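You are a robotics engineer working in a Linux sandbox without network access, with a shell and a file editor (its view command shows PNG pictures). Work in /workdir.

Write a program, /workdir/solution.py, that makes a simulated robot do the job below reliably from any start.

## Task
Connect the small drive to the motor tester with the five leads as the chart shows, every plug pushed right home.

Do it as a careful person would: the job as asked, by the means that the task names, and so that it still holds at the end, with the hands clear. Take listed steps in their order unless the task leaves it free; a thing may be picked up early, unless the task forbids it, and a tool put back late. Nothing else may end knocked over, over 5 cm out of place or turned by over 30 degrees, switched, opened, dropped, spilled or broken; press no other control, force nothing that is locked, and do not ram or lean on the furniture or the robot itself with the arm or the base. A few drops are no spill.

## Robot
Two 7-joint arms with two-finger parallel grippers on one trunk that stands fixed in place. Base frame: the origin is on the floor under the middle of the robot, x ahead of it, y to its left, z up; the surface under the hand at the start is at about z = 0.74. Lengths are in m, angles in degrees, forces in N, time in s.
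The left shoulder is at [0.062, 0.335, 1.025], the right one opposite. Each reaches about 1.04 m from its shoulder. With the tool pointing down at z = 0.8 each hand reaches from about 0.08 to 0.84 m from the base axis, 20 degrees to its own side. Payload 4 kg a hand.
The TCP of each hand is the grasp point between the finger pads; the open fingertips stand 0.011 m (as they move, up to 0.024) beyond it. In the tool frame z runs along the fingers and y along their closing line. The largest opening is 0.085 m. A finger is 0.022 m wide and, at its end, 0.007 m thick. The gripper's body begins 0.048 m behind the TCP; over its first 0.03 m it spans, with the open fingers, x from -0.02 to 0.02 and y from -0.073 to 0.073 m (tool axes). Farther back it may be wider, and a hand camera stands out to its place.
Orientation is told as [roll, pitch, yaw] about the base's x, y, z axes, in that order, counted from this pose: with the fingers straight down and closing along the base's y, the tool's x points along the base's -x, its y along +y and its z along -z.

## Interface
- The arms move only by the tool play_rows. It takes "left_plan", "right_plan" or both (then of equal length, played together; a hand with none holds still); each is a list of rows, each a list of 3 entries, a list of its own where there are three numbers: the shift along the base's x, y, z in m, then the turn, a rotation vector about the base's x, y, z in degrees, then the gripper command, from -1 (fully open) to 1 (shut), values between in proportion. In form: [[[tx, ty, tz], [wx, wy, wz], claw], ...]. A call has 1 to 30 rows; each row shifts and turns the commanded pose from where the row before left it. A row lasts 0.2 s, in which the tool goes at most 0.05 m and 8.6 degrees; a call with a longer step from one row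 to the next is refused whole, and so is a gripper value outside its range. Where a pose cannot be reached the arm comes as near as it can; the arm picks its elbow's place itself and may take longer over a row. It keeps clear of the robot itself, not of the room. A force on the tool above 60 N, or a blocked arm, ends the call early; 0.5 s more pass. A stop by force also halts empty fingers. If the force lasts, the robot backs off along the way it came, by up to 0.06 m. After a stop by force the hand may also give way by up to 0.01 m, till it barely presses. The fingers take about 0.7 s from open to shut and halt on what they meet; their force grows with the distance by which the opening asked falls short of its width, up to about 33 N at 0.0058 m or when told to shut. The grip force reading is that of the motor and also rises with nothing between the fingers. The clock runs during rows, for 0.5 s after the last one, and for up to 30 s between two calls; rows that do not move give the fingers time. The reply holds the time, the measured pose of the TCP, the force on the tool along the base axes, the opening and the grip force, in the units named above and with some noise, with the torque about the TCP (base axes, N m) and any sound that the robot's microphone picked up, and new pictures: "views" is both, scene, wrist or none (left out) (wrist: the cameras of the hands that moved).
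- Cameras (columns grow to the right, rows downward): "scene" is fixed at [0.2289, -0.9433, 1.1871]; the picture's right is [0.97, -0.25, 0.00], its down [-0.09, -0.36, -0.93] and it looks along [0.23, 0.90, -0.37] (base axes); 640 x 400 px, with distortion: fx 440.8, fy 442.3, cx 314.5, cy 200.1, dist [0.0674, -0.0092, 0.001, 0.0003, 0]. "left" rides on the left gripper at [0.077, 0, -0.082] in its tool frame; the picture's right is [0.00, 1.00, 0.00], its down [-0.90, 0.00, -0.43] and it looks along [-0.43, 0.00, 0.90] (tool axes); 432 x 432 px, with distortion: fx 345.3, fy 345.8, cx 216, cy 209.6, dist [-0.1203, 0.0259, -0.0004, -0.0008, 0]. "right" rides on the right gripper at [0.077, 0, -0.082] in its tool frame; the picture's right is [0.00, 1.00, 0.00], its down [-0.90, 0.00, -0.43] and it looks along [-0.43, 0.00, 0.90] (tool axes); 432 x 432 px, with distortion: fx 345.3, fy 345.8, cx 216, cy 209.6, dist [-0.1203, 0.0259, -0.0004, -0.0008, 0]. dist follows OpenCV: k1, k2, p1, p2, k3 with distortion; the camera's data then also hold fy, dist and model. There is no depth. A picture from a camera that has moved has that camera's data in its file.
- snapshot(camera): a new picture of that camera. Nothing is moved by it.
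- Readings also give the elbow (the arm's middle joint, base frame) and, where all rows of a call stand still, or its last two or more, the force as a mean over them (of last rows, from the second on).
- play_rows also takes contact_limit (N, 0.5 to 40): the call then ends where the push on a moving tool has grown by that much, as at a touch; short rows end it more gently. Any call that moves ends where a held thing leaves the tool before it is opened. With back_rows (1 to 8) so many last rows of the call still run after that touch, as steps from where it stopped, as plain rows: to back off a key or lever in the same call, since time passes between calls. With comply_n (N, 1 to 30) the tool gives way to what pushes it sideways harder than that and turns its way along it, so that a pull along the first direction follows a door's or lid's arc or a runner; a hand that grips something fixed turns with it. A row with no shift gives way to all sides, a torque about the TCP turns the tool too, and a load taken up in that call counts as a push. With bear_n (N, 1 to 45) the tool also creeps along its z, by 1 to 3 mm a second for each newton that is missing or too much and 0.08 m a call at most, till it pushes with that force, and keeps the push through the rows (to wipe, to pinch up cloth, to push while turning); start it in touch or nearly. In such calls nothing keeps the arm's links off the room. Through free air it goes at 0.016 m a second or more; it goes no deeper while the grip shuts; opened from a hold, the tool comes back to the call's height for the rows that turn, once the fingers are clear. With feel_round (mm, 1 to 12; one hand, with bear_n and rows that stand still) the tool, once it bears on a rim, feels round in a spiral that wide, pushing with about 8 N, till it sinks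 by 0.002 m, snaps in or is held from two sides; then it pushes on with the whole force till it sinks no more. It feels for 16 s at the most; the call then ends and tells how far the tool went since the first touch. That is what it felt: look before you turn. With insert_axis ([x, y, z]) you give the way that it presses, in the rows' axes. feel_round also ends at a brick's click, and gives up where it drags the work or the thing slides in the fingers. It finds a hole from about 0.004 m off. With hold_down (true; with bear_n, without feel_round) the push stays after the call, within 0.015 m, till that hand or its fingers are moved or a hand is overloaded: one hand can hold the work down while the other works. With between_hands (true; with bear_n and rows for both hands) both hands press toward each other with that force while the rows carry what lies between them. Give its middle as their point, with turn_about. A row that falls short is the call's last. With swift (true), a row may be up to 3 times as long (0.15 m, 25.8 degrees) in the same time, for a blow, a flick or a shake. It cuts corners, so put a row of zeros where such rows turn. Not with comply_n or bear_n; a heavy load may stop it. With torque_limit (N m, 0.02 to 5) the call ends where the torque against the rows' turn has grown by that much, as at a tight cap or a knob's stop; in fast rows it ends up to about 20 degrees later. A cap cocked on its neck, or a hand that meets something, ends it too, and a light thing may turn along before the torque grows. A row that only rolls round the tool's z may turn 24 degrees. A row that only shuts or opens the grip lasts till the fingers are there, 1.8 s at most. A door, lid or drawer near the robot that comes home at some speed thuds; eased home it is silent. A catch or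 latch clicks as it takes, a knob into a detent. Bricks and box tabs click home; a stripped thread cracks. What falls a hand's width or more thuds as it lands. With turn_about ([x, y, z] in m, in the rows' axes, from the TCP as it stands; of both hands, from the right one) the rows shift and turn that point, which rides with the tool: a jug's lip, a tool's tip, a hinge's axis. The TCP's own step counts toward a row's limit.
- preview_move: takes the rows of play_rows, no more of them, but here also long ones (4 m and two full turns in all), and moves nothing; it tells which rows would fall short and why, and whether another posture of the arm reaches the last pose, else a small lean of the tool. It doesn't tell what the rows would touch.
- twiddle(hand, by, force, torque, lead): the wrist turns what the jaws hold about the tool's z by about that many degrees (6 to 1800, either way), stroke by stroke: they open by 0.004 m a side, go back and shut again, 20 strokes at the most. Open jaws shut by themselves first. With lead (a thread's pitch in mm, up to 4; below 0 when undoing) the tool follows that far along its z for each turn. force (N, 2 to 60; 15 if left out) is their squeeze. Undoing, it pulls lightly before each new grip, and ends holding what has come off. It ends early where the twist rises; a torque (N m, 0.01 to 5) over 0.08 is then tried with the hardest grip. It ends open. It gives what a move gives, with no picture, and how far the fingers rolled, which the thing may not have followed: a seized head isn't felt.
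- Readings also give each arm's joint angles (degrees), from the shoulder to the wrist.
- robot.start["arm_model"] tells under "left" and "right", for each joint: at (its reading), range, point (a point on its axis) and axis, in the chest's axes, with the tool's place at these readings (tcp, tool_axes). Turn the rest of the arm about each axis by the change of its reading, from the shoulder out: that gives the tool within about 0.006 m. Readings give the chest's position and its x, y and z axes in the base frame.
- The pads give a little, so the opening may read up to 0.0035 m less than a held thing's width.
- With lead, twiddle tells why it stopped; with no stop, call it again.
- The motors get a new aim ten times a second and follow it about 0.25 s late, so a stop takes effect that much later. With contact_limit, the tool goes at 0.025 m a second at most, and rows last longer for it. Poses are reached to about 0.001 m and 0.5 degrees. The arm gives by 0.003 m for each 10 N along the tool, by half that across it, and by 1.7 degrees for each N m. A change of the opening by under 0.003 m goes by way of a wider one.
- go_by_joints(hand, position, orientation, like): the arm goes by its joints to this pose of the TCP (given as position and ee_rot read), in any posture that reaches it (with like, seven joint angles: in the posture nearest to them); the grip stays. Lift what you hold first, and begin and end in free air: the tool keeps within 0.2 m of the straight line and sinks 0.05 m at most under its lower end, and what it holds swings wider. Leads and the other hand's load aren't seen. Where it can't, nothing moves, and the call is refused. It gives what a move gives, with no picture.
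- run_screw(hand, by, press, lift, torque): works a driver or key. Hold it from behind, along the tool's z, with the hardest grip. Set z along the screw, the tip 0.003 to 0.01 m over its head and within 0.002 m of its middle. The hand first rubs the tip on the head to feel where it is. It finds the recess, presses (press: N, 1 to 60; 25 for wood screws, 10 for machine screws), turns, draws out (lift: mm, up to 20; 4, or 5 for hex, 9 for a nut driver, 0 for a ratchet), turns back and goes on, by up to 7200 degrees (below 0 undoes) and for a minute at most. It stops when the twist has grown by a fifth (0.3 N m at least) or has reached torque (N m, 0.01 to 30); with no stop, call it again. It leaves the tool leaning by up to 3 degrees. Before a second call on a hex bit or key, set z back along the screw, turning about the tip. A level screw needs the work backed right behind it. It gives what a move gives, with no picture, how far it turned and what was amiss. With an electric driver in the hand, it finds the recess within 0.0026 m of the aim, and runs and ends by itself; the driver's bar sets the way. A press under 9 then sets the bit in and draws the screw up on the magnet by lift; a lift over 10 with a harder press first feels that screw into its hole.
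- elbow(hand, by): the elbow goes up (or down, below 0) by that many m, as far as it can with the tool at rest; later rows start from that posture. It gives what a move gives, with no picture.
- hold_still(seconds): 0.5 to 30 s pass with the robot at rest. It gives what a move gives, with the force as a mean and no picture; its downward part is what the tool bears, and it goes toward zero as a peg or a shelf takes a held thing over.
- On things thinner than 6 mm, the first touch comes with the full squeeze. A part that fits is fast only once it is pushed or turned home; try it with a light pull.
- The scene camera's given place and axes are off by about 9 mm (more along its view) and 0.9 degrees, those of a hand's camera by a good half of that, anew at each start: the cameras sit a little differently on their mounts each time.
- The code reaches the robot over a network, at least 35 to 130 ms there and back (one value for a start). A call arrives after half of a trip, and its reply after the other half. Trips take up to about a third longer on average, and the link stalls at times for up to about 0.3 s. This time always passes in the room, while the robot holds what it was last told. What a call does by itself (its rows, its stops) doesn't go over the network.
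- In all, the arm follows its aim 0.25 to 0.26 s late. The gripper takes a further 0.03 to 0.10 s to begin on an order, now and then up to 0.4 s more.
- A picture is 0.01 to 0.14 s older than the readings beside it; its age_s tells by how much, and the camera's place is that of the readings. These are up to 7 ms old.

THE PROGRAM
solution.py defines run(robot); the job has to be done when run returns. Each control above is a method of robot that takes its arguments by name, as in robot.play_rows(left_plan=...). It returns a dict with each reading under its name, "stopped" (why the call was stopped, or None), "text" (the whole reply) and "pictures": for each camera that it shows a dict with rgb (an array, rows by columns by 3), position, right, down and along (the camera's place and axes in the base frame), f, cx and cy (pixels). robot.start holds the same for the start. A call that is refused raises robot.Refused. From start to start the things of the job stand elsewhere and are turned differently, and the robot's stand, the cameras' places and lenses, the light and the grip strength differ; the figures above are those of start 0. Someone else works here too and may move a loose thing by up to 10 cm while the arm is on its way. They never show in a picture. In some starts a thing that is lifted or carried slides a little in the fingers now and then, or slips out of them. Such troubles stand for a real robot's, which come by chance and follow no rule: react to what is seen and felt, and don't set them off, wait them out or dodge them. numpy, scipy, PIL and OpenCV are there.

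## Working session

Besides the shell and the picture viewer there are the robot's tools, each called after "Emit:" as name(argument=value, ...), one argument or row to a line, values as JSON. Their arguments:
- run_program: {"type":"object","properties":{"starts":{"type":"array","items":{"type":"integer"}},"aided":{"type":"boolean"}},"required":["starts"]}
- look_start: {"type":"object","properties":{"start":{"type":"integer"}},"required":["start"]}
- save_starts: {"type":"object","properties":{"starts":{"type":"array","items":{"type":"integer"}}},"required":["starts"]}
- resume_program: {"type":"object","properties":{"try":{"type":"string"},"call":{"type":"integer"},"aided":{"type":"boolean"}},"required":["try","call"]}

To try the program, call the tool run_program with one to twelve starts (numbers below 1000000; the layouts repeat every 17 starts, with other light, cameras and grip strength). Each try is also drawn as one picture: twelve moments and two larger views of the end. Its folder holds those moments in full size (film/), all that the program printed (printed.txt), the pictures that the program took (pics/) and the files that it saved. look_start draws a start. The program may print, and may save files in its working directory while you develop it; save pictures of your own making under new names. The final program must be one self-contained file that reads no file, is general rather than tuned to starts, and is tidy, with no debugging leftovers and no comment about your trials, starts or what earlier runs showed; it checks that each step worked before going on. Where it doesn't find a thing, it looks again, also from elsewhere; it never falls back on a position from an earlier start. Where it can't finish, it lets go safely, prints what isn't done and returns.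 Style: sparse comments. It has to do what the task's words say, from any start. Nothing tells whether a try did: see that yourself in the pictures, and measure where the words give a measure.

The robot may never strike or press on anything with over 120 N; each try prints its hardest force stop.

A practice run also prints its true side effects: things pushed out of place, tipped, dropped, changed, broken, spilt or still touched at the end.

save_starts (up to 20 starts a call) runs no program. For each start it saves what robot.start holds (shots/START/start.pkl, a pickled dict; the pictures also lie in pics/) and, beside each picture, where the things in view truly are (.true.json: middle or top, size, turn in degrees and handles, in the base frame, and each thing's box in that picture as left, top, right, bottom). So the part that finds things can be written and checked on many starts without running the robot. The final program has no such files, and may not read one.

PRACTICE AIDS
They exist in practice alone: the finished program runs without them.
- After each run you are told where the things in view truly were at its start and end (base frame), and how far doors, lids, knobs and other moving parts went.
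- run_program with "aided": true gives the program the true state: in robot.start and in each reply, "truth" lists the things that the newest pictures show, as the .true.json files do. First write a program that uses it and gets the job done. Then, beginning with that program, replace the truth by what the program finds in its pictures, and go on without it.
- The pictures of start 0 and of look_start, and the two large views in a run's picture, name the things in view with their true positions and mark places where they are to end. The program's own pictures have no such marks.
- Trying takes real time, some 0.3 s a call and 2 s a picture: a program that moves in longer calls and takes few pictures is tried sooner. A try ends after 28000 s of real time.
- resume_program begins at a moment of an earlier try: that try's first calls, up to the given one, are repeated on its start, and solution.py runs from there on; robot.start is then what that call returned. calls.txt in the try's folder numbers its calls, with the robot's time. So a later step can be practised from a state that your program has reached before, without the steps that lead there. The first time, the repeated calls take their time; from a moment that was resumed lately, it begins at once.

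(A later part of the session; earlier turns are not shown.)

```bash
cd /workdir && cat src/c_chart.py src/d_plug.py
```

```text
def hue_share(tones, colour, ground=0.0):
    """How far each pixel is on the way from the ground's colour (0) to a lead's (1)."""
    hue, ratios = np.float32(HUES[colour]) - ground, tones[..., :2] - ground
    along, across = ratios @ hue, np.abs(ratios @ np.float32([hue[1], -hue[0]]))
    return np.where(across < 0.5 * along, along / (hue @ hue), 0)


def glyph(patch):
    """A label's lettering at a standard size, and its log aspect ratio."""
    paper = cv2.morphologyEx(cv2.GaussianBlur(patch, (0, 0), 2), cv2.MORPH_CLOSE, np.ones((41, 41)))
    ink = np.maximum(1 - (patch + 1) / (paper + 1), 0)
    ink /= max(ink.max(), 0.1)
    bold = cv2.GaussianBlur(ink, (0, 0), 3.5)
    _, parts = cv2.connectedComponents(np.uint8(bold > 0.3 * bold.max()))
    rim = np.concatenate([parts[:, 0], parts[:, -1]])
    middle = len(patch) // 2
    strong = parts[middle][bold[middle] > 0.6 * bold.max()]
    places = np.argwhere(np.isin(parts, np.setdiff1d(strong, rim)) & (ink > 0.45))[:, ::-1]
    if len(places) < 30:
        return None
    low, high = np.percentile(places, [1, 99], axis=0)
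    grid = lattice(span(0.6, 0.04), span(0.6, 0.04), 0)[..., :2]
    shape = look_up(ink, (low + high) / 2 + grid * (high - low))
    shape = cv2.GaussianBlur(shape, (0, 0), 1.2) - cv2.GaussianBlur(shape, (0, 0), 5)
    return shape.ravel() / np.linalg.norm(shape), np.log(np.divide(*(high - low + 1)))


def likeness(label, glyphs):
    """How well the best of these pictures of a label matches another."""
    return max([label[0] @ shape - 0.5 * abs(label[1] - aspect) for shape, aspect in glyphs] + [0])


def panel_glyphs(panel, views):
    """The label over each socket, from the views that face it best."""
    views = sorted(views, key=lambda v: panel.local(v.eye)[0] / norm(panel.local(v.eye)))[:3]
    window = lattice(0, -span(0.026, 0.0004), 0.026 - span(0.014, 0.0004)).swapaxes(0, 1)
    windows = [socket + window @ panel.frame.T for socket in panel.sockets]
    return [[found for view in views if (found := glyph(look_up(view.grey(), view.project(points))))]
            for points in windows]


def chart_bar(view, colour):
    """The left and right end of a colour's bar on the chart, in pixels."""
    count, parts = cv2.connectedComponents(np.uint8(hue_share(view.tones(), colour) > 0.45))
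    for part in sorted(range(1, count), key=lambda i: -np.sum(parts == i))[:4]:
        places = np.argwhere(parts == part)[:, ::-1]
        if len(places) < 300 or not view.contains(places).all():
            continue
        spread, axes = np.linalg.eigh(np.cov(places.T))
        width, length = np.sqrt(12 * spread)
        if 8 < length / width < 25 and len(places) > 0.9 * width * length:
            half = axes[:, 1] * np.sign(axes[0, 1]) * length / 2
            return places.mean(0) + half, places.mean(0) - half
    return None


def read_chart(view, panels):
    """For each panel, the socket that each colour belongs in; None if it is not clear."""
    bars = [chart_bar(view, colour) for colour in HUES]
    if any(bar is None for bar in bars):
        return None
    bars = np.float32(bars)
    corners = bars[[bars[:, 0, 1].argmax(), bars[:, 0, 1].argmin()]].reshape(4, 2)
    to_pixels = cv2.getPerspectiveTransform(np.float32([[0, 0], [1, 0], [0, 1], [1, 1]]), corners)
    rows = cv2.perspectiveTransform(bars, np.linalg.inv(to_pixels))[..., 1].mean(1)
    pitch, wiring = np.median(np.diff(np.sort(rows))), []
    for panel, column in zip(panels, (-0.275, 1.275)):
        labels = []
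        for row in rows:
            window = lattice(column + span(0.2, 0.0025), row + pitch * (span(0.4, 0.011) - 0.07), 0)
            pixels = cv2.perspectiveTransform(window[..., :2].swapaxes(0, 1), to_pixels)
            labels.append(glyph(look_up(view.grey(), pixels)))
        if None in labels:
            return None
        fit = np.array([[likeness(label, glyphs) for glyphs in panel.glyphs] for label in labels])
        orders = sorted(itertools.permutations(range(5)), key=lambda o: -fit[range(4), o[:4]].sum())
        best, second = (fit[range(4), order[:4]] for order in orders[:2])
        print("chart", best.min().round(2), (best.sum() - second.sum()).round(2)) #DBG
        if best.min() < 0.5 or best.sum() - second.sum() < 0.15:
            return None
        wiring.append(dict(zip(COLOURS, orders[0])))
    return wiring


class Plug(namedtuple("Plug", "colour centre pitch yaw")):
    """A plug, placed by the middle of its body."""

    TOP = lattice(span(0.016, 0.001), span(0.005, 0.001), 0)
    FLANKS = lattice(span(0.012, 0.001) - GRIP_BACK, np.r_[-19:-8, 9:20] / 1000, 0)
    JAWS = lattice(span(0.015, 0.001) - GRIP_BACK, np.r_[-10:-4, 5:11] / 1000, 0)

    @property
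    def frame(self):
        return turn(0, self.pitch, self.yaw)

    @property
    def pin(self):
        return 0.013 if self.colour == "white" else 0.018

    @property
    def width(self):
        return 0.017 if self.colour == "white" else 0.015

    def at(self, local):
        return self.centre + np.asarray(local) @ self.frame.T

    def local(self, points):
        return (points - self.centre) @ self.frame

    def is_gripped(self, opening):
        return 0.0135 < opening < self.width + 0.0018

    def hems_in(self, other):
        """Whether it lies where a finger has to go to take the other plug."""
        along = np.arange(-PLUG_TAIL, PLUG_FACE + self.pin, 0.002)
        radius = np.where(np.abs(along) < PLUG_FACE, self.width / 2, 0.003)
        x, y, _ = other.local(self.at(lattice(along, 0, 0))).T
        return np.any((np.abs(x + GRIP_BACK) < 0.013) & (np.abs(y) < 0.018 + radius))

    def parts(self):
        """The corners of its pin, body, strain relief and first bit of cable."""
        def turned(*profile):
            return np.vstack([upright_ring(20) * radius + [x, 0, 0] for x, radius in profile]) / 1000

        def flat(half_width, *profile):
            return np.array([[x, y, z] for x, z in profile for y in (-half_width, half_width)]) / 1000

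        tail = [turned((-29, 3.3), (-17, 4.9)), turned((-40, 3.5), (-29, 3.5))]
        if self.colour == "white":
            return [flat(5.8, (17, 3), (29.6, 3), (17, -3)),
                    flat(8.2, (-16.5, 6.7), (16.6, 6.7), (-16.5, -6.9))] + tail
        return [turned((17, 2.7), (34.2, 2.7), (34.8, 2.2)),
                turned((-17, 6.9), (-16.6, 7.4), (16.7, 7.4), (17.1, 7))] + tail


def outline(plug, view, with_pin=True):
    """Points of a plug on its outline in a view, their outward normals, and which are the pin's."""
    hulls, found = [], []
    for part in plug.parts():
        pixels = np.float32(view.project(plug.at(part)))
        order = cv2.convexHull(pixels, returnPoints=False).ravel()
        hulls.append(np.column_stack([part, pixels])[np.r_[order, order[0]]])
    for index in range(0 if with_pin else 1, 3):
        hull = hulls[index]
        lengths = np.r_[0, norm(np.diff(hull[:, 3:], axis=0)).cumsum()]
        stops = np.linspace(0, lengths[-1], (30, 60, 24)[index], endpoint=False) + 0.5
        for stop, edge in zip(stops, np.searchsorted(lengths, stops).clip(1, len(hull) - 1)):
            step = (hull[edge] - hull[edge - 1]) / (lengths[edge] - lengths[edge - 1])
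            place = hull[edge] + step * (stop - lengths[edge])
            if all(cv2.pointPolygonTest(np.float32(other[:, 3:]), place[3:].tolist(), True) < -0.7
                   for other in hulls[not with_pin:] if other is not hull):
                found.append((place[:3], [step[4], -step[3]], index == 0))
    return [np.array(column) for column in zip(*found)]


def standing_out(view, colour):
    """A mix of the colour channels in which this colour is bright."""
    mixes = {"red": (1, -1, 0), "yellow": (0.7, 0.3, -1), "green": (-0.8, 1.4, -0.6),
             "blue": (-1, 0, 1), "white": (1.6, 0, -0.8)}
    rgb = view.rgb / np.exp([view.tint[0], 0, view.tint[1]])
    return np.float32(np.maximum(rgb @ mixes[colour], 0) / np.percentile(rgb, 70))


def fit_plug(plug, views, spread, with_pin=True):
    """Lay a plug's outline on its edges in the views; also tell the share of it that fits.

    The spread gives how far it may be off along its own axes, in pitch and in yaw.
    """
    rng, spread = np.random.default_rng(0), np.array(spread)
    metal = "white" if plug.colour == "white" else "yellow"
    images = [np.dstack([standing_out(v, plug.colour), standing_out(v, metal)]) for v in views]
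    mean, scatter, fitted = np.zeros(5), np.eye(5), plug
    for reach in (4, 4, 3, 3, 2, 2, 1.5, 1.5, 1.2, 1.2, 1.2, 1.2):
        trials = np.vstack([mean, rng.multivariate_normal(mean, scatter, 500)])
        changes = trials * spread
        angles = changes[:, 3:] + [plug.pitch, plug.yaw]
        frames = Rotation.from_euler("yz", angles, degrees=True).as_matrix()
        steps = []
        for view, image in zip(views, images):
            points, normals, on_pin = outline(fitted, view, with_pin)
            pixels = view.project(plug.at(changes[:, None, :3]) + points @ frames.swapaxes(1, 2))
            smooth = cv2.GaussianBlur(image, (0, 0), reach / 2)
            inner, outer = (look_up(smooth, pixels + way * reach * normals) for way in (-1, 1))
            steps.append(np.where(on_pin, (inner - outer)[..., 1], (inner - outer)[..., 0]))
        steps = np.hstack(steps)
        scores = np.log1p(np.maximum(steps, 0) / 0.08).mean(1) - 0.004 * (trials ** 2).sum(1)
        best = trials[np.argsort(-scores)[:30]]
        scatter = (best - mean).T @ (best - mean) / len(best) + 1e-5 * np.eye(5)
        mean = best[:12].mean(0)
        change = mean * spread
        fitted = Plug(plug.colour, plug.at(change[:3]), plug.pitch + change[3], plug.yaw + change[4])
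    return fitted, np.mean(steps[0] > 0.07)


class Bench:
    """The leads as seen from above, in cells of a millimetre."""

    CELL = 0.001

    def __init__(self, views, middle, depth, width, is_open):
        points = lattice(middle[0] + span(depth / 2, self.CELL),
                         middle[1] + span(width / 2, self.CELL), middle[2])
        self.points = points
        self.leads = np.zeros((len(COLOURS), *points.shape[:2]), np.float32)
        nearest = np.where(is_open(points), np.inf, 0)
        for view in views:
            pixels, distance = view.project(points), norm(points - view.eye)
            seen = view.contains(pixels) & (nearest > 0)
            if seen.any():
                taken = seen & (distance < nearest)
                self.leads[:, taken] = self.classify(look_up(view.tones(), pixels), seen)[:, taken]
                nearest[taken] = distance[taken]
        self.hidden = (nearest == 0) | (nearest == np.inf)

    @staticmethod
    def classify(tones, seen):
        """Each lead's share of each cell."""
        usual = np.median(tones[seen][::7], 0)
        tones[~seen] = usual
        shares = [hue_share(tones, colour, usual[:2]) / 0.3 - 1.2 for colour in HUES]
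        coloured = cv2.dilate(np.max(shares, 0), np.ones((5, 5))) > 0.2
        light = np.where(coloured, 0, (tones - usual) @ [0.8, -0.4, 1])
        ground = (cv2.medianBlur(np.uint8(np.clip(128 + 100 * light, 0, 255)), 55) - 128.0) / 100
        neutral = norm(tones[..., :2]) < 0.17
        shares.append(((light - ground) / 0.2 - 0.75) * (neutral & ~coloured))
        return np.clip(shares, 0, 1)

    def under(self, layer, points):
        cells = (points - self.points[0, 0])[..., 1::-1] / self.CELL
        return look_up(np.asarray(layer, np.float32), cells)

    def lead(self, colour):
        return self.leads[COLOURS.index(colour)]

    def find_plugs(self, colour):
        """Plugs of a colour as (score, plug), the clearest first."""
        lead, found = self.lead(colour), []
        thickness = cv2.GaussianBlur(lead, (0, 0), 6) - cv2.GaussianBlur(lead, (0, 0), 16)
        for _ in range(8):
            cell = np.unravel_index(thickness.argmax(), thickness.shape)
            if thickness[cell] < 0.28:
                break
            score, plug = self.match(colour, self.points[cell], span(0.012, 0.003), span(180, 8))
            score, plug = self.match(colour, plug.centre, span(0.003, 0.001), plug.yaw + span(8, 2))
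            cv2.circle(thickness, (int(cell[1]), int(cell[0])), 18, 0, -1)
            found.append((score, plug))
        found.sort(key=lambda item: -item[0])
        return [(score, plug) for i, (score, plug) in enumerate(found)
                if all(norm(plug.centre - other.centre) > 0.03 for _, other in found[:i])]

    def match(self, colour, centre, offsets, yaws):
        """The best fit of a plug's shape: a thick body, bare flanks and a cable at one end."""
        def cover(xs, ys):
            local = lattice(xs, ys, 0) * self.CELL
            points = centres[:, None, None, None] + np.einsum("kij,xyj->kxyi", frames, local)
            return self.under(self.lead(colour), points)

        centres = (centre + lattice(offsets, offsets, 0)).reshape(-1, 3)
        frames = np.array([turn(yaw=yaw) for yaw in yaws])
        length, fan = span(15, 3), span(10, 2)
        patches = [(1.0, length, span(6, 3)), (-0.8, length, [-11, 11]),
                   (0.2, [-26, -21], [-2, 2]), (-0.3, [-25, -21, 21, 25], [-7, 7])]
        score = sum(weight * cover(xs, ys).mean((2, 3)) for weight, xs, ys in patches)
        for way in (-1, 1):
            score -= 0.3 * way * cover(way * np.arange(38, 56, 4), fan).max(3).mean(2)
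        i, k = np.unravel_index(score.argmax(), score.shape)
        return score[i, k], Plug(colour, centres[i], 0.0, yaws[k])

    def others(self, colour):
        return np.delete(self.leads, COLOURS.index(colour), 0).max(0)

    def taken(self, layer, points):
        return np.mean(self.under(layer, points) > 0.5)

    def trace(self, plug):
        """The course of the cable from a plug's tail on, a point each 5 mm."""
        lead = self.lead(plug.colour) + 0.25 * (self.others(plug.colour) + self.hidden)
        lead = cv2.GaussianBlur(lead, (0, 0), 1.5)
        path, yaw = [plug.at([-PLUG_TAIL, 0, 0])], plug.yaw + 180
        while len(path) < 60:
            bends = span(35, 5)
            ahead = path[-1] + heading(yaw + bends)[:, None] * np.arange(0.003, 0.022, 0.003)[:, None]
            share = self.under(lead, ahead).mean(1) - 0.001 * np.abs(bends)
            if share.max() < 0.08 and len(path) > 4:
                break
            yaw += bends[share.argmax()]
            path.append(path[-1] + 0.005 * heading(yaw))


def front_edge(views, origin, yaw):
    """How far before the origin the bench ends: the first long straight edge there."""
    depths, edges = np.arange(0.1, 0.5, 0.002), [(0.45, 0.15)]
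    for slant in span(3, 0.5):
        points = origin + lattice(-depths, span(0.5, 0.01), 0) @ turn(yaw=yaw + slant).T
        steps = np.full(points.shape[:2], np.nan)
        for view in views:
            pixels = view.project(points)
            tones = median_filter(look_up(view.tones(), pixels), (13, 1, 1))
            step = norm(np.roll(tones, 2, 0) - np.roll(tones, -2, 0))
            steps = np.fmax(steps, np.where(np.roll(view.contains(pixels), -2, 0), step, np.nan))
        for depth, row in zip(depths[2:-2], steps[2:-2]):
            if np.isfinite(row).sum() > 30:
                edges.append((depth, np.nanpercentile(row, 30)))
    depths, steps = np.transpose(edges)
    first = depths[steps > min(0.25, 0.6 * steps.max())].min()
    return depths[np.argmax(steps * (depths < first + 0.012))]
```

```bash
cd /workdir && sed -n 1,300p src/e_job.py
```

```text
def hand_outline(opening):
    """Points on the surface of the fingers, the gripper's body and its camera."""
    half = opening / 2
    levels = [-FINGERTIP, 0.0, 0.014, 0.027, 0.048, 0.07, 0.078, 0.12]
    widths = [half + 0.007, half + 0.014, half + 0.016, half + 0.033, 0.058, 0.069, 0.069, 0.06]
    depths = [0.011, 0.011, 0.014, 0.02, 0.02, 0.02, 0.038, 0.038]
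    heights = np.arange(-FINGERTIP, 0.12, 0.008)
    sizes = np.transpose([np.interp(heights, levels, depths), np.interp(heights, levels, widths), heights])
    body = lattice([-1, 1], span(1, 0.5), 1).reshape(-1, 1, 3) * sizes
    camera = CAMERA + lattice(*[[-0.028, 0.028]] * 3)
    return np.vstack([body.reshape(-1, 3), camera.reshape(-1, 3)])


def towed(plug, path, shift):
    """Where a plug comes to lie when the far end of this stretch of its cable is shifted."""
    chain = np.vstack([path[::-4], plug.centre])
    links = norm(np.diff(chain, axis=0))
    for _ in range(8):
        chain[0] += shift / 8
        for i, link in enumerate(links):
            offset = chain[i + 1] - chain[i]
            chain[i + 1] = chain[i] + offset * link / max(link, norm(offset))
    x, y, _ = chain[-1] - chain[-2]
    return plug._replace(centre=chain[-1], yaw=np.degrees(np.arctan2(y, x)))


class Job:
    """End 0 of a lead goes to the left box by the left arm, end 1 to the right by the right."""

    def __init__(self, robot):
        self.arms = [Arm(robot, "left"), Arm(robot, "right")]
        self.panels, self.wiring, self.edge = [], None, None
        self.seated, self.last_seen = set(), {}
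        self.misses, self.drags, self.pushes = Counter(), Counter(), Counter()
        self.rng = np.random.default_rng(0)

    @property
    def origin(self):
        """The point of the bench midway between the two panels."""
        return (self.panels[0].centre + self.panels[1].centre) / 2 - SOCKET_HEIGHT * UP

    def above(self, point, height):
        return np.append(point[:2], self.origin[2] + height)

    def socket(self, colour, end):
        return self.panels[end].sockets[self.wiring[end][colour]]

    def loop(self, colour):
        """Where a lead will hang once both its plugs are in: about half an ellipse."""
        axis = self.panels[0].frame[:, 0]
        left, right = (self.socket(colour, end) - (PLUG_FACE + PLUG_TAIL) * axis for end in (0, 1))
        depth = np.sqrt(max(0.192 * LEAD_LENGTH ** 2 - norm(left - right) ** 2 / 4, 0))
        axes = [(left - right) / 2, -depth * axis, UP]
        return (left + right) / 2 + heading(np.arange(0.0, 181, 3)) @ axes

    def unseated(self):
        return [key for key in itertools.product(COLOURS, (0, 1)) if key not in self.seated]

    def is_open(self, points, margin=0.004):
        """Whether the points lie on the free part of the bench."""
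        free = self.panels[0].local(points)[..., 0] > margin - self.edge
        for panel in self.panels:
            x, y, _ = np.moveaxis(panel.local(points), -1, 0)
            free &= (x < 0.003 - margin) | ((np.abs(y) > 0.155 + margin) & (x < 0.12))
        return free

    def clearance(self, position, pitch, yaw, opening, seated=None):
        """The gap between a hand and the boxes with the plugs that sit in them."""
        hand, gap = position + hand_outline(opening) @ turn(0, pitch, yaw).T, np.inf
        for end, panel in enumerate(self.panels):
            blocks = [([0, -0.127, -0.1], [0.3, 0.127, 0.047]), ([0, -0.147, -0.1], [0.3, 0.147, -0.043])]
            for colour in COLOURS:
                if (colour, end) in (self.seated if seated is None else seated):
                    socket = panel.local(self.socket(colour, end))
                    blocks.append((socket - [0.052, 0.009, 0.008], socket + [0, 0.009, 0.008]))
            local, (low, high) = panel.local(hand)[:, None], np.swapaxes(blocks, 0, 1)
            gap = min(gap, norm(local - np.clip(local, low, high)).min())
        return gap

    def grasp_pose(self, plug, lowest=0.0):
        """The hand's pose round a plug, with the fingertips no lower than so far over the bench."""
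        pitch = max(plug.pitch - np.clip(plug.pitch, 0, 15), -30)
        frame = turn(0, pitch, plug.yaw)
        tips = plug.at([-GRIP_BACK, 0, 0]) - 0.007 * frame[:, 2]
        tips[2] = max(tips[2], self.origin[2] + lowest + 0.011 * abs(frame[2, 0]))
        return tips + FINGERTIP * frame[:, 2], pitch, plug.yaw

    def can_grasp(self, plug, end, seated=None, margin=0.004):
        position, pitch, yaw = self.grasp_pose(plug)
        inward = position - (margin - 0.004) * heading(0.0)
        return (self.arms[end].reaches(inward, pitch, yaw)
                and self.clearance(position, pitch, yaw, plug.width + 0.006, seated) > margin)

    def find_boxes(self):
        for arm in self.arms:
            arm.move((np.array([0.42, arm.side * 0.26, 1.1]), 0, arm.side * 10))
        found = []
        for x, y, pitch in [(0.6, 0.17, -12), (0.7, 0.3, -25), (0.5, 0.22, -15), (0.75, 0.16, -25)]:
            for arm in self.arms:
                arm.relax()
                found += find_panels(arm.look_at(np.array([x, arm.side * y, 0.8]), 0.45, pitch, 0))
            panels = [panel for _, panel in sorted(found, key=lambda item: -item[0])]
            apart = [panel for panel in panels if norm(panel.centre - panels[0].centre) > 0.24]
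            if apart:
                self.panels = sorted([panels[0], apart[0]], key=lambda panel: -panel.centre[1])
                return
        raise Stuck("the tester and the drive were not found")

    def study(self):
        """Measure both panels and read from the chart which lead goes where."""
        for attempt in range(3):
            for end, arm in enumerate(self.arms):
                self.rest(self.arms[1 - end])
                self.panels[end] = calibrate(arm, self.panels[end])
            for aside, distance, pitch in [(0, 0.48, -33), (0.05, 0.54, -40), (-0.07, 0.54, -40)]:
                target = self.origin + self.panels[1].frame @ [0.28, aside * (1 + attempt), 0.21]
                view = self.arms[1].look_at(target, distance, pitch, self.panels[1].yaw + 5, -6)
                self.wiring = read_chart(view, self.panels)
                if self.wiring:
                    return
        raise Stuck("the chart could not be read")

    def rest(self, arm, ahead=0.0, outward=0.0, down=0.0, look=False):
        """Bring a hand to its place high over its own half of the bench."""
        place = self.origin + [ahead - 0.19, arm.side * (0.24 + outward), 0.41 - down]
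        if norm(arm.position - place) > 0.01:
            arm.move((place, 3, arm.side * 3), opening=FULL_OPENING, step=0.049, rest=3 * look)
            arm.relax()

    def make_room(self, end, point):
        other = self.arms[1 - end]
        short = 0.3 - other.side * (other.position[1] - point[1])
        if short > 0.02:
            other.shift(np.array([0, other.side * short, 0]), 0.045)

    def in_socket(self, key, gap):
        panel = self.panels[key[1]]
        return Plug(key[0], self.socket(*key) - (PLUG_FACE + gap) * panel.frame[:, 0], 0.0, panel.yaw)

    def gap(self, key, views):
        """How far a plug is seen to stand out of its socket; infinite if it is not there."""
        for gap, droop in [(0, 0.7), (0.011, 3)]:
            plug, share = fit_plug(self.in_socket(key, gap), views,
                                   (0.004, 0.0007, 0.0007, droop, 1), with_pin=False)
            if share > 0.75:
                return -self.in_socket(key, 0).local(plug.centre)[0]
        return np.inf

    def survey(self):
        """Map the bench, from further places while a plug is missing.

        Give the first map and the loose plugs by (colour, end).
        """
        maps, sights = [], {colour: [] for colour in COLOURS}
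        for shift in [(0, 0, 0), (0.1, 0.1, 0.06), (0.08, -0.08, 0.08), (-0.04, 0.12, 0.05)]:
            for arm in self.arms:
                self.rest(arm, *shift, look=True)
            views = [arm.view() for arm in self.arms]
            if not maps:
                self.edge = self.edge or front_edge(views, self.origin, self.panels[0].yaw)
                self.review_sockets(views)
            maps.append(Bench(views, self.origin + [-0.15, 0, PLUG_RADIUS], 0.56, 1.4, self.is_open))
            loose = {}
            for colour in {colour for colour, _ in self.unseated()}:
                sights[colour] += maps[-1].find_plugs(colour)
                loose.update(self.name_ends(colour, sights[colour], 1.15 - 0.1 * len(maps)))
            SURVEY(self, maps[-1], loose) #DBG
            if len(loose) == len(self.unseated()):
                break
        self.last_seen.update(loose)
        return maps[0], {key: self.last_seen[key] for key in self.unseated() if key in self.last_seen}

    def review_sockets(self, views):
        """Look more closely at a panel that does not look as it was left."""
        for end, view in enumerate(views):
            gaps = {(colour, end): self.gap((colour, end), [view]) for colour in COLOURS}
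            if any(gap > 0.003 if key in self.seated else gap < np.inf for key, gap in gaps.items()):
                self.check_panel(end)

    def name_ends(self, colour, sights, least):
        """Tell which of a lead's loose ends the clearest sightings are."""
        ends = [end for end in (0, 1) if (colour, end) not in self.seated]
        taken = [(self.socket(colour, end), 0.03) for end in (0, 1) if end not in ends]
        plugs = []
        for score, plug in sorted(sights, key=lambda sight: -sight[0]):
            if score > least and all(norm((plug.centre - spot)[:2]) > size for spot, size in taken):
                plugs.append(plug)
                taken.append((plug.centre, 0.04))
        plugs = sorted(plugs[:len(ends)], key=lambda plug: -plug.centre[1])
        if len(plugs) == 1 and len(ends) == 2:
            ends = [int(plugs[0].centre[1] < self.origin[1])]
        return {(colour, end): plug for end, plug in zip(ends, plugs)}

    def drag(self, bench, key, loose):
        """Pull a plug into the open, with the shut fingers pressed on its cable."""
        (colour, end), plug = key, loose[key]
        arm, others, path = self.arms[end], bench.others(colour), bench.trace(plug)
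        neighbours = np.array([np.full(3, 9.0)] + [other.at([x, 0, 0]) for other in loose.values()
                                                   if other is not plug for x in span(0.024, 0.012)])
        busy = cv2.GaussianBlur(others, (0, 0), 12)
        anchored = sum(bench.lead(other) * (other != colour and {(other, 0), (other, 1)} <= self.seated)
                       for other in COLOURS)
        anchored = cv2.dilate(anchored, np.ones((15, 15)))
        every = set(itertools.product(COLOURS, (0, 1)))
        raised = np.array([np.full(3, 9.0)] + [self.above(self.socket(*other), PLUG_RADIUS) - [x, 0, 0]
                                               for other in self.seated for x in (0.05, 0.08, 0.11)])
        options = []
        for index in range(3, len(path), 2):
            point = path[index]
            press = self.press_pose(arm, point)
            if press is None or norm(neighbours - point).min() < 0.022 or len(options) > 700:
                continue
            position, pitch, yaw = press
            sole = point + lattice(span(0.013, 0.001), span(0.009, 0.001), 0) @ turn(yaw=yaw).T
            base = 0.05 * index + 8 * bench.under(others, sole).mean()
            base += 2 * (bench.under(bench.lead(colour), sole).mean() < 0.08)
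            base += 0.4 * self.drags[key] * self.rng.random()
            for way, length in itertools.product(span(180, 15)[1:], (0.04, 0.07, 0.1, 0.13, 0.16)):
                shift = length * heading(way)
                track = np.linspace(point, point + shift, 30)
                result = towed(plug, path[:index + 1], shift)
                slack = LEAD_LENGTH - 0.005 * index - norm(track[-1] - self.socket(colour, 1 - end))
                if (norm(result.centre - plug.centre) < 0.02 or (slack < 0 and (colour, 1 - end) in self.seated)
                        or not self.is_open(np.array([track[-1], result.centre]), 0.04).all()
                        or not arm.reaches(position + shift, pitch, yaw)
                        or any(self.clearance(position + part * shift, pitch, yaw, 0) < 0.003
                               for part in (0.15, 0.4, 0.7, 1))):
                    continue
                cost = base + 8 * length + 3 * bench.under(busy, result.centre)
                cost += 150 * length * bench.under(busy, track).mean()
                cost += 2 * (norm(track[:, None] - neighbours).min() < 0.025)
                cost += 3 * (norm(track[:, None] - raised).min() < 0.04)
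                cost += 4 * np.maximum.accumulate(bench.under(anchored, track)).mean()
                cost += 2 * (norm(neighbours - result.centre).min() < 0.035)
                cost += 5 * (not self.can_grasp(result, end, margin=0.014))
                cost += 0.3 * (not self.can_grasp(result, end, every, margin=0.01))
                options.append((cost + 0.2 * self.drags[key] * self.rng.random(), press, shift))
        self.drags[key] += 1
        self.misses[key] = 0
        del self.last_seen[key]
        if not options:
            return
        cost, (position, pitch, yaw), shift = min(options, key=lambda option: option[0])
        print("drag", key, plug.centre, "cost", cost, position, pitch, yaw, shift) #DBG
        self.make_room(end, position)
        over = position + turn(0, min(pitch, 0), yaw) @ [0, 0, TRAVEL_HEIGHT - FINGERTIP]
        if arm.move((over, pitch, yaw), opening=0.0):
            arm.move((position + 0.025 * UP, pitch, yaw), step=0.025)
            arm.move((position - 0.004 * UP, pitch, yaw), step=0.003, contact_limit=2.5)
            if arm.position[2] < position[2] + 0.008:
                if not arm.shift(shift, 0.008, bear_n=4, contact_limit=7):
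                    arm.shift(-0.01 * shift / norm(shift))
        self.rise(arm)

    def press_pose(self, arm, point):
        """A pose in which the shut fingertips rest on the cable at this point, if there is one."""
        for pitch, swing, back in [(0, 0, 0), (-8, 0, 0), (-10, 0, 0.004), (-10, 0, 0.008),
                                   (10, 0, 0), (16, 0, 0.003), (22, 0, 0.005), (0, 45, 0), (0, 90, 0)]:
            yaw = self.panels[0].yaw + arm.side * swing
            position = self.above(point, CABLE) + turn(0, pitch, yaw) @ [-back, 0, FINGERTIP]
            if arm.reaches(position, pitch, yaw) and self.clearance(position, pitch, yaw, 0) > 0.003:
                return position, pitch, yaw
        return None

    def rise(self, arm, **options):
        height = self.origin[2] + TRAVEL_HEIGHT - arm.position[2]
        if height > 0.005:
            arm.shift(height * UP, 0.025, **options)

    def inspect(self, arm, plug):
        """Look down on a plug from two places; give it with their maps, or None if it is gone."""
        yaw = arm.wound(plug.yaw, plug.centre)
        views = [arm.look_at(plug.at([-GRIP_BACK, aside, 0]), 0.23, 12, yaw, 12 - CAMERA_TILT)
                 for aside in (0.03, -0.03)]
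        maps = [Bench([view], plug.centre, 0.22, 0.22, self.is_open) for view in views]
        sights = []
        for bench in maps:
            sights += [(score, found) for score, found in bench.find_plugs(plug.colour)
                       if score > 0.5 and norm(found.centre - plug.centre) < 0.045][:1]
        if not sights:
            print("inspect: nothing") #DBG
            return None
        guesses = [found for _, found in sorted(sights, key=lambda sight: -sight[0])]
        if len(sights) == 2:
            eyes = np.array([view.eye for view in views])
            spots = np.array([found.centre for _, found in sights])
            base = eyes[0] - eyes[1]
            part = base @ base / (base @ (base - spots[0] + spots[1]))
            guesses[1] = guesses[0]._replace(centre=np.mean(eyes + part * (spots - eyes), 0))
        guesses += [guess._replace(yaw=guess.yaw + 180) for guess in guesses]
        fits = [fit_plug(guess, views, (0.004, 0.002, 0.003, 4, 3)) for guess in guesses]
        found, share = max(fits, key=lambda fit: fit[1] + 0.02 * (fit is fits[0]))
        print("inspect", np.round([s for s, _ in sights], 2), np.round([f[1] for f in fits], 2), CMP(found)) #DBG
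        if found.centre[2] < plug.centre[2] + 0.002 and abs(found.pitch) < 5:
            found = found._replace(centre=self.above(found.centre, PLUG_RADIUS), pitch=0.0)
        return (found, maps) if share > 0.65 else None

    def way_in(self, end, plug, maps):
        """Where the hand comes down and where it grips; None if it cannot get at the plug.
```

```bash
cd /workdir && sed -n 300,600p src/e_job.py; cat dev/build.sh; cat dev/inject.py; cat dev/odd.sh
```

```text
        A cable across the plug is pushed back off it, and the fingertips stay over one beside it.
        """
        def taken(zone):
            return min(bench.taken(bench.others(plug.colour), plug.at(zone)) for bench in maps)

        pose = self.grasp_pose(plug, CABLE if taken(plug.FLANKS) > 0.01 else 0.001)
        print("way_in", taken(plug.FLANKS), taken(plug.TOP)) #DBG
        if not self.can_grasp(plug, end, margin=0.002):
            return None
        if taken(plug.TOP) < 0.05:
            return pose[0], pose
        for ahead in np.outer(np.arange(0.015, 0.07, 0.01), [1, 0, 0]):
            shift = turn(yaw=plug.yaw) @ ahead
            if (taken(plug.JAWS + ahead) < 0.02
                    and self.can_grasp(plug._replace(centre=plug.centre + shift), end)):
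                print("ahead", ahead[0]) #DBG
                return pose[0] + shift, pose
        return None

    def pick(self, end, plug):
        """Lift a plug by its body; give the pose it was taken in and its place in the hand."""
        arm = self.arms[end]
        self.make_room(end, plug.centre)
        seen = self.inspect(arm, plug)
        if seen is None:
            return None
        plug, way = seen[0], self.way_in(end, *seen)
        if way is None:
            self.misses[plug.colour, end] += 2
            return None
        landing, (position, pitch, yaw) = way
        yaw = arm.wound(yaw, position)
        if not arm.move((self.above(landing, TRAVEL_HEIGHT), pitch, yaw),
                        opening=plug.width + 0.006, rest=3):
            return None
        arm.move((landing + 0.03 * UP, pitch, yaw), step=0.03)
        arm.move((landing + 0.018 * UP, pitch, yaw), contact_limit=5)
        arm.move((landing, pitch, yaw), (position, pitch, yaw), step=0.004, contact_limit=5)
        if 0.0007 < (high := arm.position[2] - position[2]) < 0.004:
            arm.shift(-high * UP)
        held = Plug(plug.colour, (plug.centre - arm.position) @ arm.frame * [1, 0, 1],
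                    plug.pitch - pitch, 0.0)
        x, _, z = held.at([-GRIP_BACK, 0, 0])
        if abs(x) > 0.006 or z < 0.0008 - FINGERTIP:
            self.misses[plug.colour, end] += 1
        elif plug.is_gripped(arm.grip(0.0)):
            self.rise(arm)
            if plug.is_gripped(arm.read("width")):
                return (position, pitch, yaw), held
        print("pick failed", x, z + FINGERTIP, arm.read("width"), arm.position[2]) #DBG
        self.let_go(arm)
        return None

    def let_go(self, arm):
        """Open in two steps while still low, so that nothing rides up between the fingers."""
        arm.grip(0.026)
        arm.shift(0.025 * UP)
        arm.grip(0.06)
        self.rise(arm)

    def put_down(self, arm, pose):
        position, pitch, yaw = pose
        self.rise(arm)
        if arm.read("width") > 0.002:
            arm.move((self.above(position, TRAVEL_HEIGHT), pitch, yaw),
                     (position + 0.04 * UP, pitch, yaw), step=0.025)
            arm.move(pose, contact_limit=3)
            self.let_go(arm)

    def aim(self, key, held, gap):
        """The hand's pose that sets the held plug's tip so far before its socket."""
        panel, pitch = self.panels[key[1]], np.clip(-held.pitch, -25, 4)
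        tip = turn(0, pitch, panel.yaw) @ held.at([PLUG_FACE + held.pin, 0, 0])
        return self.socket(*key) - gap * panel.frame[:, 0] - tip, pitch, panel.yaw

    def depth(self, end, held):
        arm = self.arms[end]
        tip = arm.position + arm.frame @ held.at([PLUG_FACE + held.pin, 0, 0])
        return self.panels[end].local(tip)[0]

    def check_hold(self, arm, held):
        """Where the plug sits in the fingers now; None if it is gone or badly held."""
        _, pitch, yaw = arm.read("ee_rot")
        expected = Plug(held.colour, arm.position + arm.frame @ held.centre, pitch + held.pitch, yaw)
        view = arm.view()
        seen, share = fit_plug(expected, [view], (0.004, 0.0004, 0.003, 5, 0.7))
        print("hold", share, "was", held.centre, held.pitch, CMP(expected), "now", CMP(seen)) #DBG
        ends = lattice([-PLUG_FACE, PLUG_FACE + held.pin], 0, 0)
        slid = np.abs(view.project(seen.at(ends)) - view.project(expected.at(ends)))[:, 1].max()
        print("slid px", round(slid, 1)) #DBG
        if slid < 8:
            seen = seen._replace(centre=(seen.centre + expected.centre) / 2,
                                 pitch=(seen.pitch + expected.pitch) / 2)
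        held = Plug(held.colour, (seen.centre - arm.position) @ arm.frame, seen.pitch - pitch, 0.0)
        usable = -8 < held.pitch < 27 and held.centre[0] > -0.002
        return held if usable and share > 0.55 and held.is_gripped(arm.read("width")) else None

    def insert(self, key, held):
        """Carry the held plug to its socket and push it home; tell whether it is."""
        end = key[1]
        arm, axis = self.arms[end], self.panels[end].frame[:, 0]
        position, pitch, yaw = self.aim(key, held, 0.022)
        if not arm.move((self.above(position, TRAVEL_HEIGHT), pitch, yaw), (position, pitch, yaw), step=0.025):
            return False
        for attempt in range(3):
            arm.move(self.aim(key, held, 0.008), contact_limit=4, rest=3, look=True)
            held = self.check_hold(arm, held)
            if held is None:
                break
            arm.move(self.aim(key, held, 0.004), contact_limit=4)
            arm.move(self.aim(key, held, -0.008), step=0.003, contact_limit=6)
            print("depth", self.depth(end, held)) #DBG
            if self.depth(end, held) < 0.004:
                arm.play([], rest=2, bear_n=10, feel_round=4 + 2 * attempt, insert_axis=axis.tolist())
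                print("depth", self.depth(end, held)) #DBG
            if self.depth(end, held) > 0.004 and self.push_home(end, held):
                return True
            for _ in range(3):
                if self.depth(end, held) > -0.004:
                    arm.shift(-axis * (self.depth(end, held) + 0.01), 0.005)
        arm.shift(-0.02 * axis, 0.01)
        return False

    def push_home(self, end, held):
        """Push till the plug goes no further, and let go if that is all the way."""
        arm, axis = self.arms[end], self.panels[end].frame[:, 0]
        for force in (22, 23):
            arm.shift(axis * (held.pin - self.depth(end, held) + 0.02), 0.003, contact_limit=force)
            snapped = "snap" in arm.reply["text"]
            for _ in range(3):
                arm.shift(0.002 * axis, rest=3)
                print("press", arm.read("contact_force") @ axis) #DBG
                if arm.read("contact_force") @ axis < -7:
                    break
            short = held.pin - self.depth(end, held)
            print("short", short) #DBG
            if short < (0.0035 if snapped else 0.0015):
                arm.grip(held.width + 0.009)
                arm.shift(0.02 * UP - 0.003 * axis, 0.01)
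                self.rise(arm)
                return True
        return False

    def connect(self, key, plug):
        del self.last_seen[key]
        taken = self.pick(key[1], plug)
        if taken and self.insert(key, taken[1]):
            self.seated.add(key)
            self.drags.clear()
            return
        self.misses[key] += 1
        if taken:
            self.put_down(self.arms[key[1]], taken[0])

    def check_panel(self, end):
        """See that each plug of a panel is right home; tell whether all were."""
        arm, panel, good = self.arms[end], self.panels[end], True
        self.rest(self.arms[1 - end])
        views = [arm.look_at(panel.at([-0.02, aside, 0]), 0.25, 0, panel.yaw, -6) for aside in (0.02, -0.02)]
        for key in itertools.product(COLOURS, [end]):
            gap = self.gap(key, views)
            print("check", key, gap) #DBG
            if gap < 0.001 + 0.0005 * self.pushes[key]:
                self.seated.add(key)
            elif gap < np.inf or key in self.seated:
                good = False
                self.seated.discard(key)
                self.pushes[key] = min(self.pushes[key] + 1, 2)
                if self.push_again(end, self.in_socket(key, gap if gap < np.inf else 0)):
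                    self.seated.add(key)
        self.rest(arm)
        return good

    def push_again(self, end, plug):
        """Take hold of a plug in its socket and push it home; tell whether it was there."""
        arm, held = self.arms[end], Plug(plug.colour, np.array([GRIP_BACK, 0, -0.018]), 0.0, 0.0)
        position = plug.centre - turn(yaw=plug.yaw) @ held.centre
        arm.move((self.above(position, TRAVEL_HEIGHT), 0, plug.yaw), opening=plug.width + 0.009, rest=2)
        there = arm.move((position, 0, plug.yaw), contact_limit=5) and plug.is_gripped(arm.grip(0.0))
        if not (there and self.push_home(end, held)):
            arm.grip(plug.width + 0.009)
            self.rise(arm)
        return there

    def hindrance(self, bench, loose, colour, key):
        """How much a lead is in the way of taking another's plug: as it lies, and once connected."""
        plug, lead = loose[key], bench.lead(colour)
        now = 0.3 * (bench.taken(lead, plug.at(plug.FLANKS)) > 0.01)
        now += 2 * (bench.taken(lead, plug.at(plug.TOP)) > 0.05)
        now += 0.7 * (bench.taken(lead, bench.trace(plug)[:40]) > 0)
        now += 5 * any(other.colour == colour and other.hems_in(plug) for other in loose.values())
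        gap = norm((self.loop(colour) - plug.centre)[:, :2]).min()
        barred = not self.can_grasp(plug, key[1], {(colour, 0), (colour, 1)})
        return now, 2 * np.exp(-(gap / 0.035) ** 2) + 4 * barred

    def next_lead(self, bench, loose):
        """The first lead of the order in which they are least in each other's way."""
        costs = Counter()
        colours = [colour for colour in COLOURS if (colour, 0) in loose or (colour, 1) in loose]
        for colour, (key, plug) in itertools.product(colours, loose.items()):
            if colour != plug.colour:
                now, later = self.hindrance(bench, loose, colour, key)
                begun = (plug.colour, 1 - key[1]) in self.seated
                costs[plug.colour, colour] += now + 0.3 * self.misses[key] + 0.5 * max(self.drags[key] - 3, 0)
                costs[colour, plug.colour] += later + 0.5 * begun + 0.2 * (plug.centre - self.origin)[0]
        order = min(itertools.permutations(colours),
                    key=lambda order: sum(costs[pair] for pair in itertools.combinations(order, 2)))
        print("order", order, round(sum(costs[pair] for pair in itertools.combinations(order, 2)), 2)) #DBG
        return order[0]

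    def next_step(self, bench, loose):
        """Free a plug that no hand gets at, or else connect the next one."""
        def hemmed_in(key):
            return any(plug.hems_in(loose[key]) for other, plug in loose.items() if other != key)

        def pull(key):
            partner = loose.get((key[0], 1 - key[1]), loose[key])
            return norm(partner.centre - self.socket(*key))

        ready = {key: plug for key, plug in loose.items() if self.can_grasp(plug, key[1])}
        walled = [key for key in loose if key not in ready and (self.drags[key] < 3 or not ready)]
        if walled:
            key = min(walled, key=lambda key: loose[key].centre[0] + 0.03 * self.drags[key])
        else:
            colour = self.next_lead(bench, ready)
            key = min((key for key in ready if key[0] == colour),
                      key=lambda key: pull(key) + hemmed_in(key) + 0.2 * self.misses[key])
        print("next", key, loose[key].centre, loose[key].yaw) #DBG
        if walled or self.misses[key] >= 3 or (hemmed_in(key) and self.drags[key] % 3 < 2):
            self.drag(bench, key, loose)
        else:
            self.connect(key, loose[key])

    def work(self):
        self.find_boxes()
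        self.study()
        for _ in range(36):
            if not self.unseated():
                if all([self.check_panel(end) for end in (0, 1)]):
                    return
                continue
            bench, loose = self.survey()
            if loose:
                self.next_step(bench, loose)
            elif self.unseated():
                raise Stuck("a plug was not found")
        raise Stuck("too many attempts failed")

    def withdraw(self):
        """Set down what a hand still holds, and bring both clear."""
        for arm in self.arms:
            if self.panels:
                if arm.opening == 0 and arm.read("width") > 0.002:
                    spot = self.origin + [-0.15, arm.side * 0.2, FINGERTIP + 0.002]
                    self.put_down(arm, (spot, 0, arm.yaw))
                self.rise(arm)
                self.rest(arm)


def run(robot):
    job = Job(robot)
    try:
        job.work()
        print("All five leads are connected as the chart shows, and every plug is home.")
    except (Stuck, robot.Refused) as trouble:
        left = [f"{colour} at the {('tester', 'drive')[end]}" for colour, end in job.unseated()]
        print(f"Not finished: {trouble}. Not plugged in: {', '.join(left) or 'none, but unchecked'}.")
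        job.withdraw()
cd /workdir
if [ "$1" = final ]; then cat src/*.py | grep -v '#DBG' > solution.py; else cat src/*.py $1 dev/rec.py > solution.py; fi
python3 -m py_compile solution.py && wc -l solution.py


class _Inject:
    """Development only: lets go of a carried plug now and then."""
    def __init__(s, robot):
        s._r=robot; s.start=robot.start; s.Refused=robot.Refused; s.w={'left':1,'right':1}; s.left=4
        s.rng=np.random.default_rng(int(np.sum(robot.start['pictures']['scene']['rgb'],dtype=np.int64)))
    def __getattr__(s,name): return getattr(s._r,name)
    def play_rows(s,**kw):
        h='left' if 'left_plan' in kw else 'right'; plan=kw[h+'_plan']; S=np.sum([x[0] for x in plan],0); w=s.w[h]
        p=(0.3 if S[2]<0 else 0.08)*(1.6 if w>0.016 else 0.8)
        if s.left and 0.013<w<0.019 and plan[0][2]==1 and norm(S)>0.05 and len(kw)==1 and s.rng.random()<p:
            s.left-=1; n=s.rng.integers(2,len(plan)+1); Z=[0,0,0]
            s._r.play_rows(**{h+'_plan':plan[:n]+[[Z,Z,-0.8]]*2})
            r=dict(s._r.play_rows(**{h+'_plan':[[Z,Z,1]]*2})); r['stopped']='injected'; print('inject',n,len(plan),r[h+'_width'])
        else: r=s._r.play_rows(**kw)
        s.w[h]=r[h+'_width']; return r
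_run0=run
def run(robot): _run0(_Inject(robot))
# rounds that were not plain
cd /workdir; python3 dev/sum.py "$@" | sed -E 's/<All five.*/OK/; s/ p-?[0-9]+//g; s/<inject ([0-9]+) ([0-9]+) [0-9.]+>/INJ\1:\2/; s/ THUD INJ/ INJ/; s/\.{10} OK/\nOK/' | grep -vE '^[0-9]+ [a-z]+[01]( w0\.../0.00)? h[0-9.]+/[0-9]\.[0-9] d-?[0-9.]+( \*)?( d[0-9.]+)?( \*)? s-?[0-9.]+$' | awk '/DRAG [01]\.[0-9]$/ && !/miss/ {next} /^$/ {next} /^==/ {printf "\n"} {printf "%s | ", $0}' | cut -c1-1500; echo
```

```bash
cd /workdir && cp -r src src_v3 && awk 'length>100 && !/#DBG/ {print FILENAME": "FNR": "length}' src/*.py; cat dev/rec.py; cat dev/t_all.py; ls dev runs
```

```text
src/c_chart.py: 38: 101
src/d_plug.py: 39: 101
src/d_plug.py: 42: 102
src/d_plug.py: 107: 101
src/d_plug.py: 198: 102
src/e_job.py: 8: 107
src/e_job.py: 71: 106
src/e_job.py: 138: 102
src/e_job.py: 162: 101
src/e_job.py: 171: 102
src/e_job.py: 177: 101
src/e_job.py: 199: 101
src/e_job.py: 201: 104
src/e_job.py: 205: 103
src/e_job.py: 206: 101
src/e_job.py: 223: 112
src/e_job.py: 258: 103
src/e_job.py: 261: 101
src/e_job.py: 384: 101
src/e_job.py: 403: 111
src/e_job.py: 414: 102
src/e_job.py: 459: 109
src/e_job.py: 478: 104
src/e_job.py: 479: 101
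src/e_job.py: 486: 101
src/e_job.py: 504: 110
src/e_job.py: 505: 104
src/e_job.py: 567: 102

import pickle as _pk, time as _tm
class _Rec:
    def __init__(s, robot):
        s._r=robot; s.start=robot.start; s.Refused=robot.Refused; s.n=0; s.log=[('start',{},dict(robot.start))]; s.f=open('moves.txt','w')
    def __getattr__(s,name):
        fn=getattr(s._r,name)
        def call(**kw):
            t=_tm.time()
            try: r=fn(**kw)
            except s.Refused as e:
                print('REFUSED',name,e); s.log.append((name,kw,None)); raise
            s.n+=1; s.log.append((name,kw,dict(r)))
            if r.get('pictures'): _T[:]=(_T+[r.get('truth') or []])[-2:]
            hs=[h for h in ('left','right') if h+'_plan' in kw or kw.get('hand')==h]
            extra=[l[:110] for l in r['text'].split('\n') if not l.startswith(('left_','right_','chest','time_s')) and 'joints allow' not in l]
            print(s.n,name,r.get('time_s'),f'({_tm.time()-t:.0f})',{k:v for k,v in kw.items() if not k.endswith('plan') and name=='play_rows'} or '',*[x for h in hs for x in [h[0]]+[r[h+'_'+k] for k in ('position','ee_rot','contact_force','width')]+[[round(j) for j in r[h+'_joint angles']]]],extra or '',file=s.f,flush=True)
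            return r
        return call
_run=run
_T=[]; _N=[0]
np.set_printoptions(precision=4,suppress=True,linewidth=200,legacy='1.25')
def CMP(plug):
    T=[t for L in _T[::-1] for t in L if t['name']==plug.colour+' plug']
    if not T: return ''
    c=plug.at([0.0005 if plug.colour=='white' else 0.003,0,0])
    t=min(T,key=lambda t:norm(np.array(t['centre'])-c)-0.03*(t in _T[-1]))
    return f"[err {((c-t['centre'])@plug.frame*1000).round(1)} dyaw {(plug.yaw-t['yaw'])%180-90:.1f} pitch {plug.pitch:.1f} tilt {t.get('tilt')}]"
def SURVEY(job,b,loose):
    _N[0]+=1
    im=np.ascontiguousarray(np.clip(np.einsum('kxy,kc->xyc',b.leads,[[0,0,255],[0,220,255],[0,200,0],[255,90,40],[255,255,255]])+job.is_open(b.points)[...,None]*40,0,255).astype(np.uint8))
    px=lambda p:tuple(int(v) for v in (p-b.points[0,0])[1::-1]*1000)
    for p in loose.values(): cv2.arrowedLine(im,px(p.centre),px(p.at([0.05,0,0])),(255,0,255),2)
    cv2.imwrite(f'map{_N[0]:02d}.png',im[::-1,::-1])
    T=[t for L in _T for t in L]
    bad=[(k,p.centre) for k,p in loose.items() if T and not any(t['name']==p.colour+' plug' and norm((p.centre-t['centre'])[:2])<0.012+t['centre'][2]-0.747 for t in T)]
    print('SURVEY',_N[0],'edge',round(job.edge,3),'missing',[k for k in job.unseated() if k not in loose],'BAD' if bad else '',bad or '')
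_print=print
def run(robot):
    global print
    rec=_Rec(robot)
    def print(*a,**k):
        if 'file' in k or str(a[0])[0].isupper() and a[0]!='SURVEY': _print(*a,**k)
        if 'file' not in k: _print('>>>',*a,file=rec.f,flush=True)
    try: _run(rec)
    finally:
        for _,_,r in rec.log:
            if r and r.get('pictures'):
                r['pictures']={c:dict(p,rgb=cv2.imencode('.png',np.ascontiguousarray(p['rgb']))[1].tobytes()) for c,p in r['pictures'].items()}
        _pk.dump(rec.log,open('log.pkl','wb'))
exec(open('/workdir/dev/prep.py').read())
W=[dict(red=0,yellow=1,blue=2,green=3,white=4),dict(green=0,blue=1,red=2,yellow=3,white=4)]
import builtins
M=[]
def print(*a): M.append(a[1:])
for run in sys.argv[1:]:
    log=load(run); C=recal(run,log); cal={h:(m,panel_tint(pn,vs)) for h,(pn,m,vs) in C.items()}; M.clear()
    for h,(pn,m,vs) in C.items(): pn.glyphs=panel_glyphs(pn,vs)
    job=Job.__new__(Job); job.panels=[C['left'][0],C['right'][0]]
    pic=[r['pictures']['right'] for n,k,r in log[1:] if r and 'right' in (r.get('pictures') or {}) and n=='play_rows' and r['right_ee_rot'][1]<-30 and r['right_position'][2]>1.0][0]
    ok=read_chart(View(pic,*cal['right']),job.panels)==W; out=[run[5:],ok,np.min(M,0) if M else None]
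    R=[r for n,k,r in log if n=='snapshot'][:2]
    if R:
        V=[View(p,*cal[h]) for r in R for h,p in r['pictures'].items()]
        job.edge=front_edge(V,job.origin,0); b=Bench(V,job.origin+[-0.15,0,PLUG_RADIUS],0.56,1.4,job.is_open)
        S=[[s for s,p in b.find_plugs(c)]+[0,0,0] for c in COLOURS]
        out+=[round(job.edge,3),np.round([s[1] for s in S],2),'false',round(float(max(s[2] for s in S)),2)]
    builtins.print(*out)
dev:
ba0.py
base.py
build.sh
cal0_left.pkl
cal0_right.pkl
col.py
e1.py
e2.py
e3.py
e4.py
e5.py
ed.py
inject.py
lay.py
lib.py
log.sh
mkset.py
mont.py
mont2.py
mv.sh
odd.sh
prep.py
rec.py
rect0.py
scene0.png
scene1.png
scene2.png
set_009_start1.pkl
set_009_start15.pkl
set_009_start4.pkl
set_009_start6.pkl
show.py
sum.py
t_all.py
t_bench.py
t_cal.py
t_chart.py
t_col.py
t_edge.py
t_force.py
t_hold.py
t_res.py
t_shape.py
t_sit.py
wrist0.png
wrist1.png
wrist2.png
x_drag.py

runs:
002_start0
003_start0
004_start0
006_start9
007_start1007
007_start17
007_start24
008_start0
008_start7
009_start1
009_start15
009_start4
009_start6
010_start10
010_start11
010_start12
010_start13
010_start14
010_start16
010_start2
010_start3
010_start5
010_start7
010_start8
010_start9
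011_start12
012_start34
012_start35
012_start36
012_start38
012_start40
012_start43
012_start46
012_start49
```

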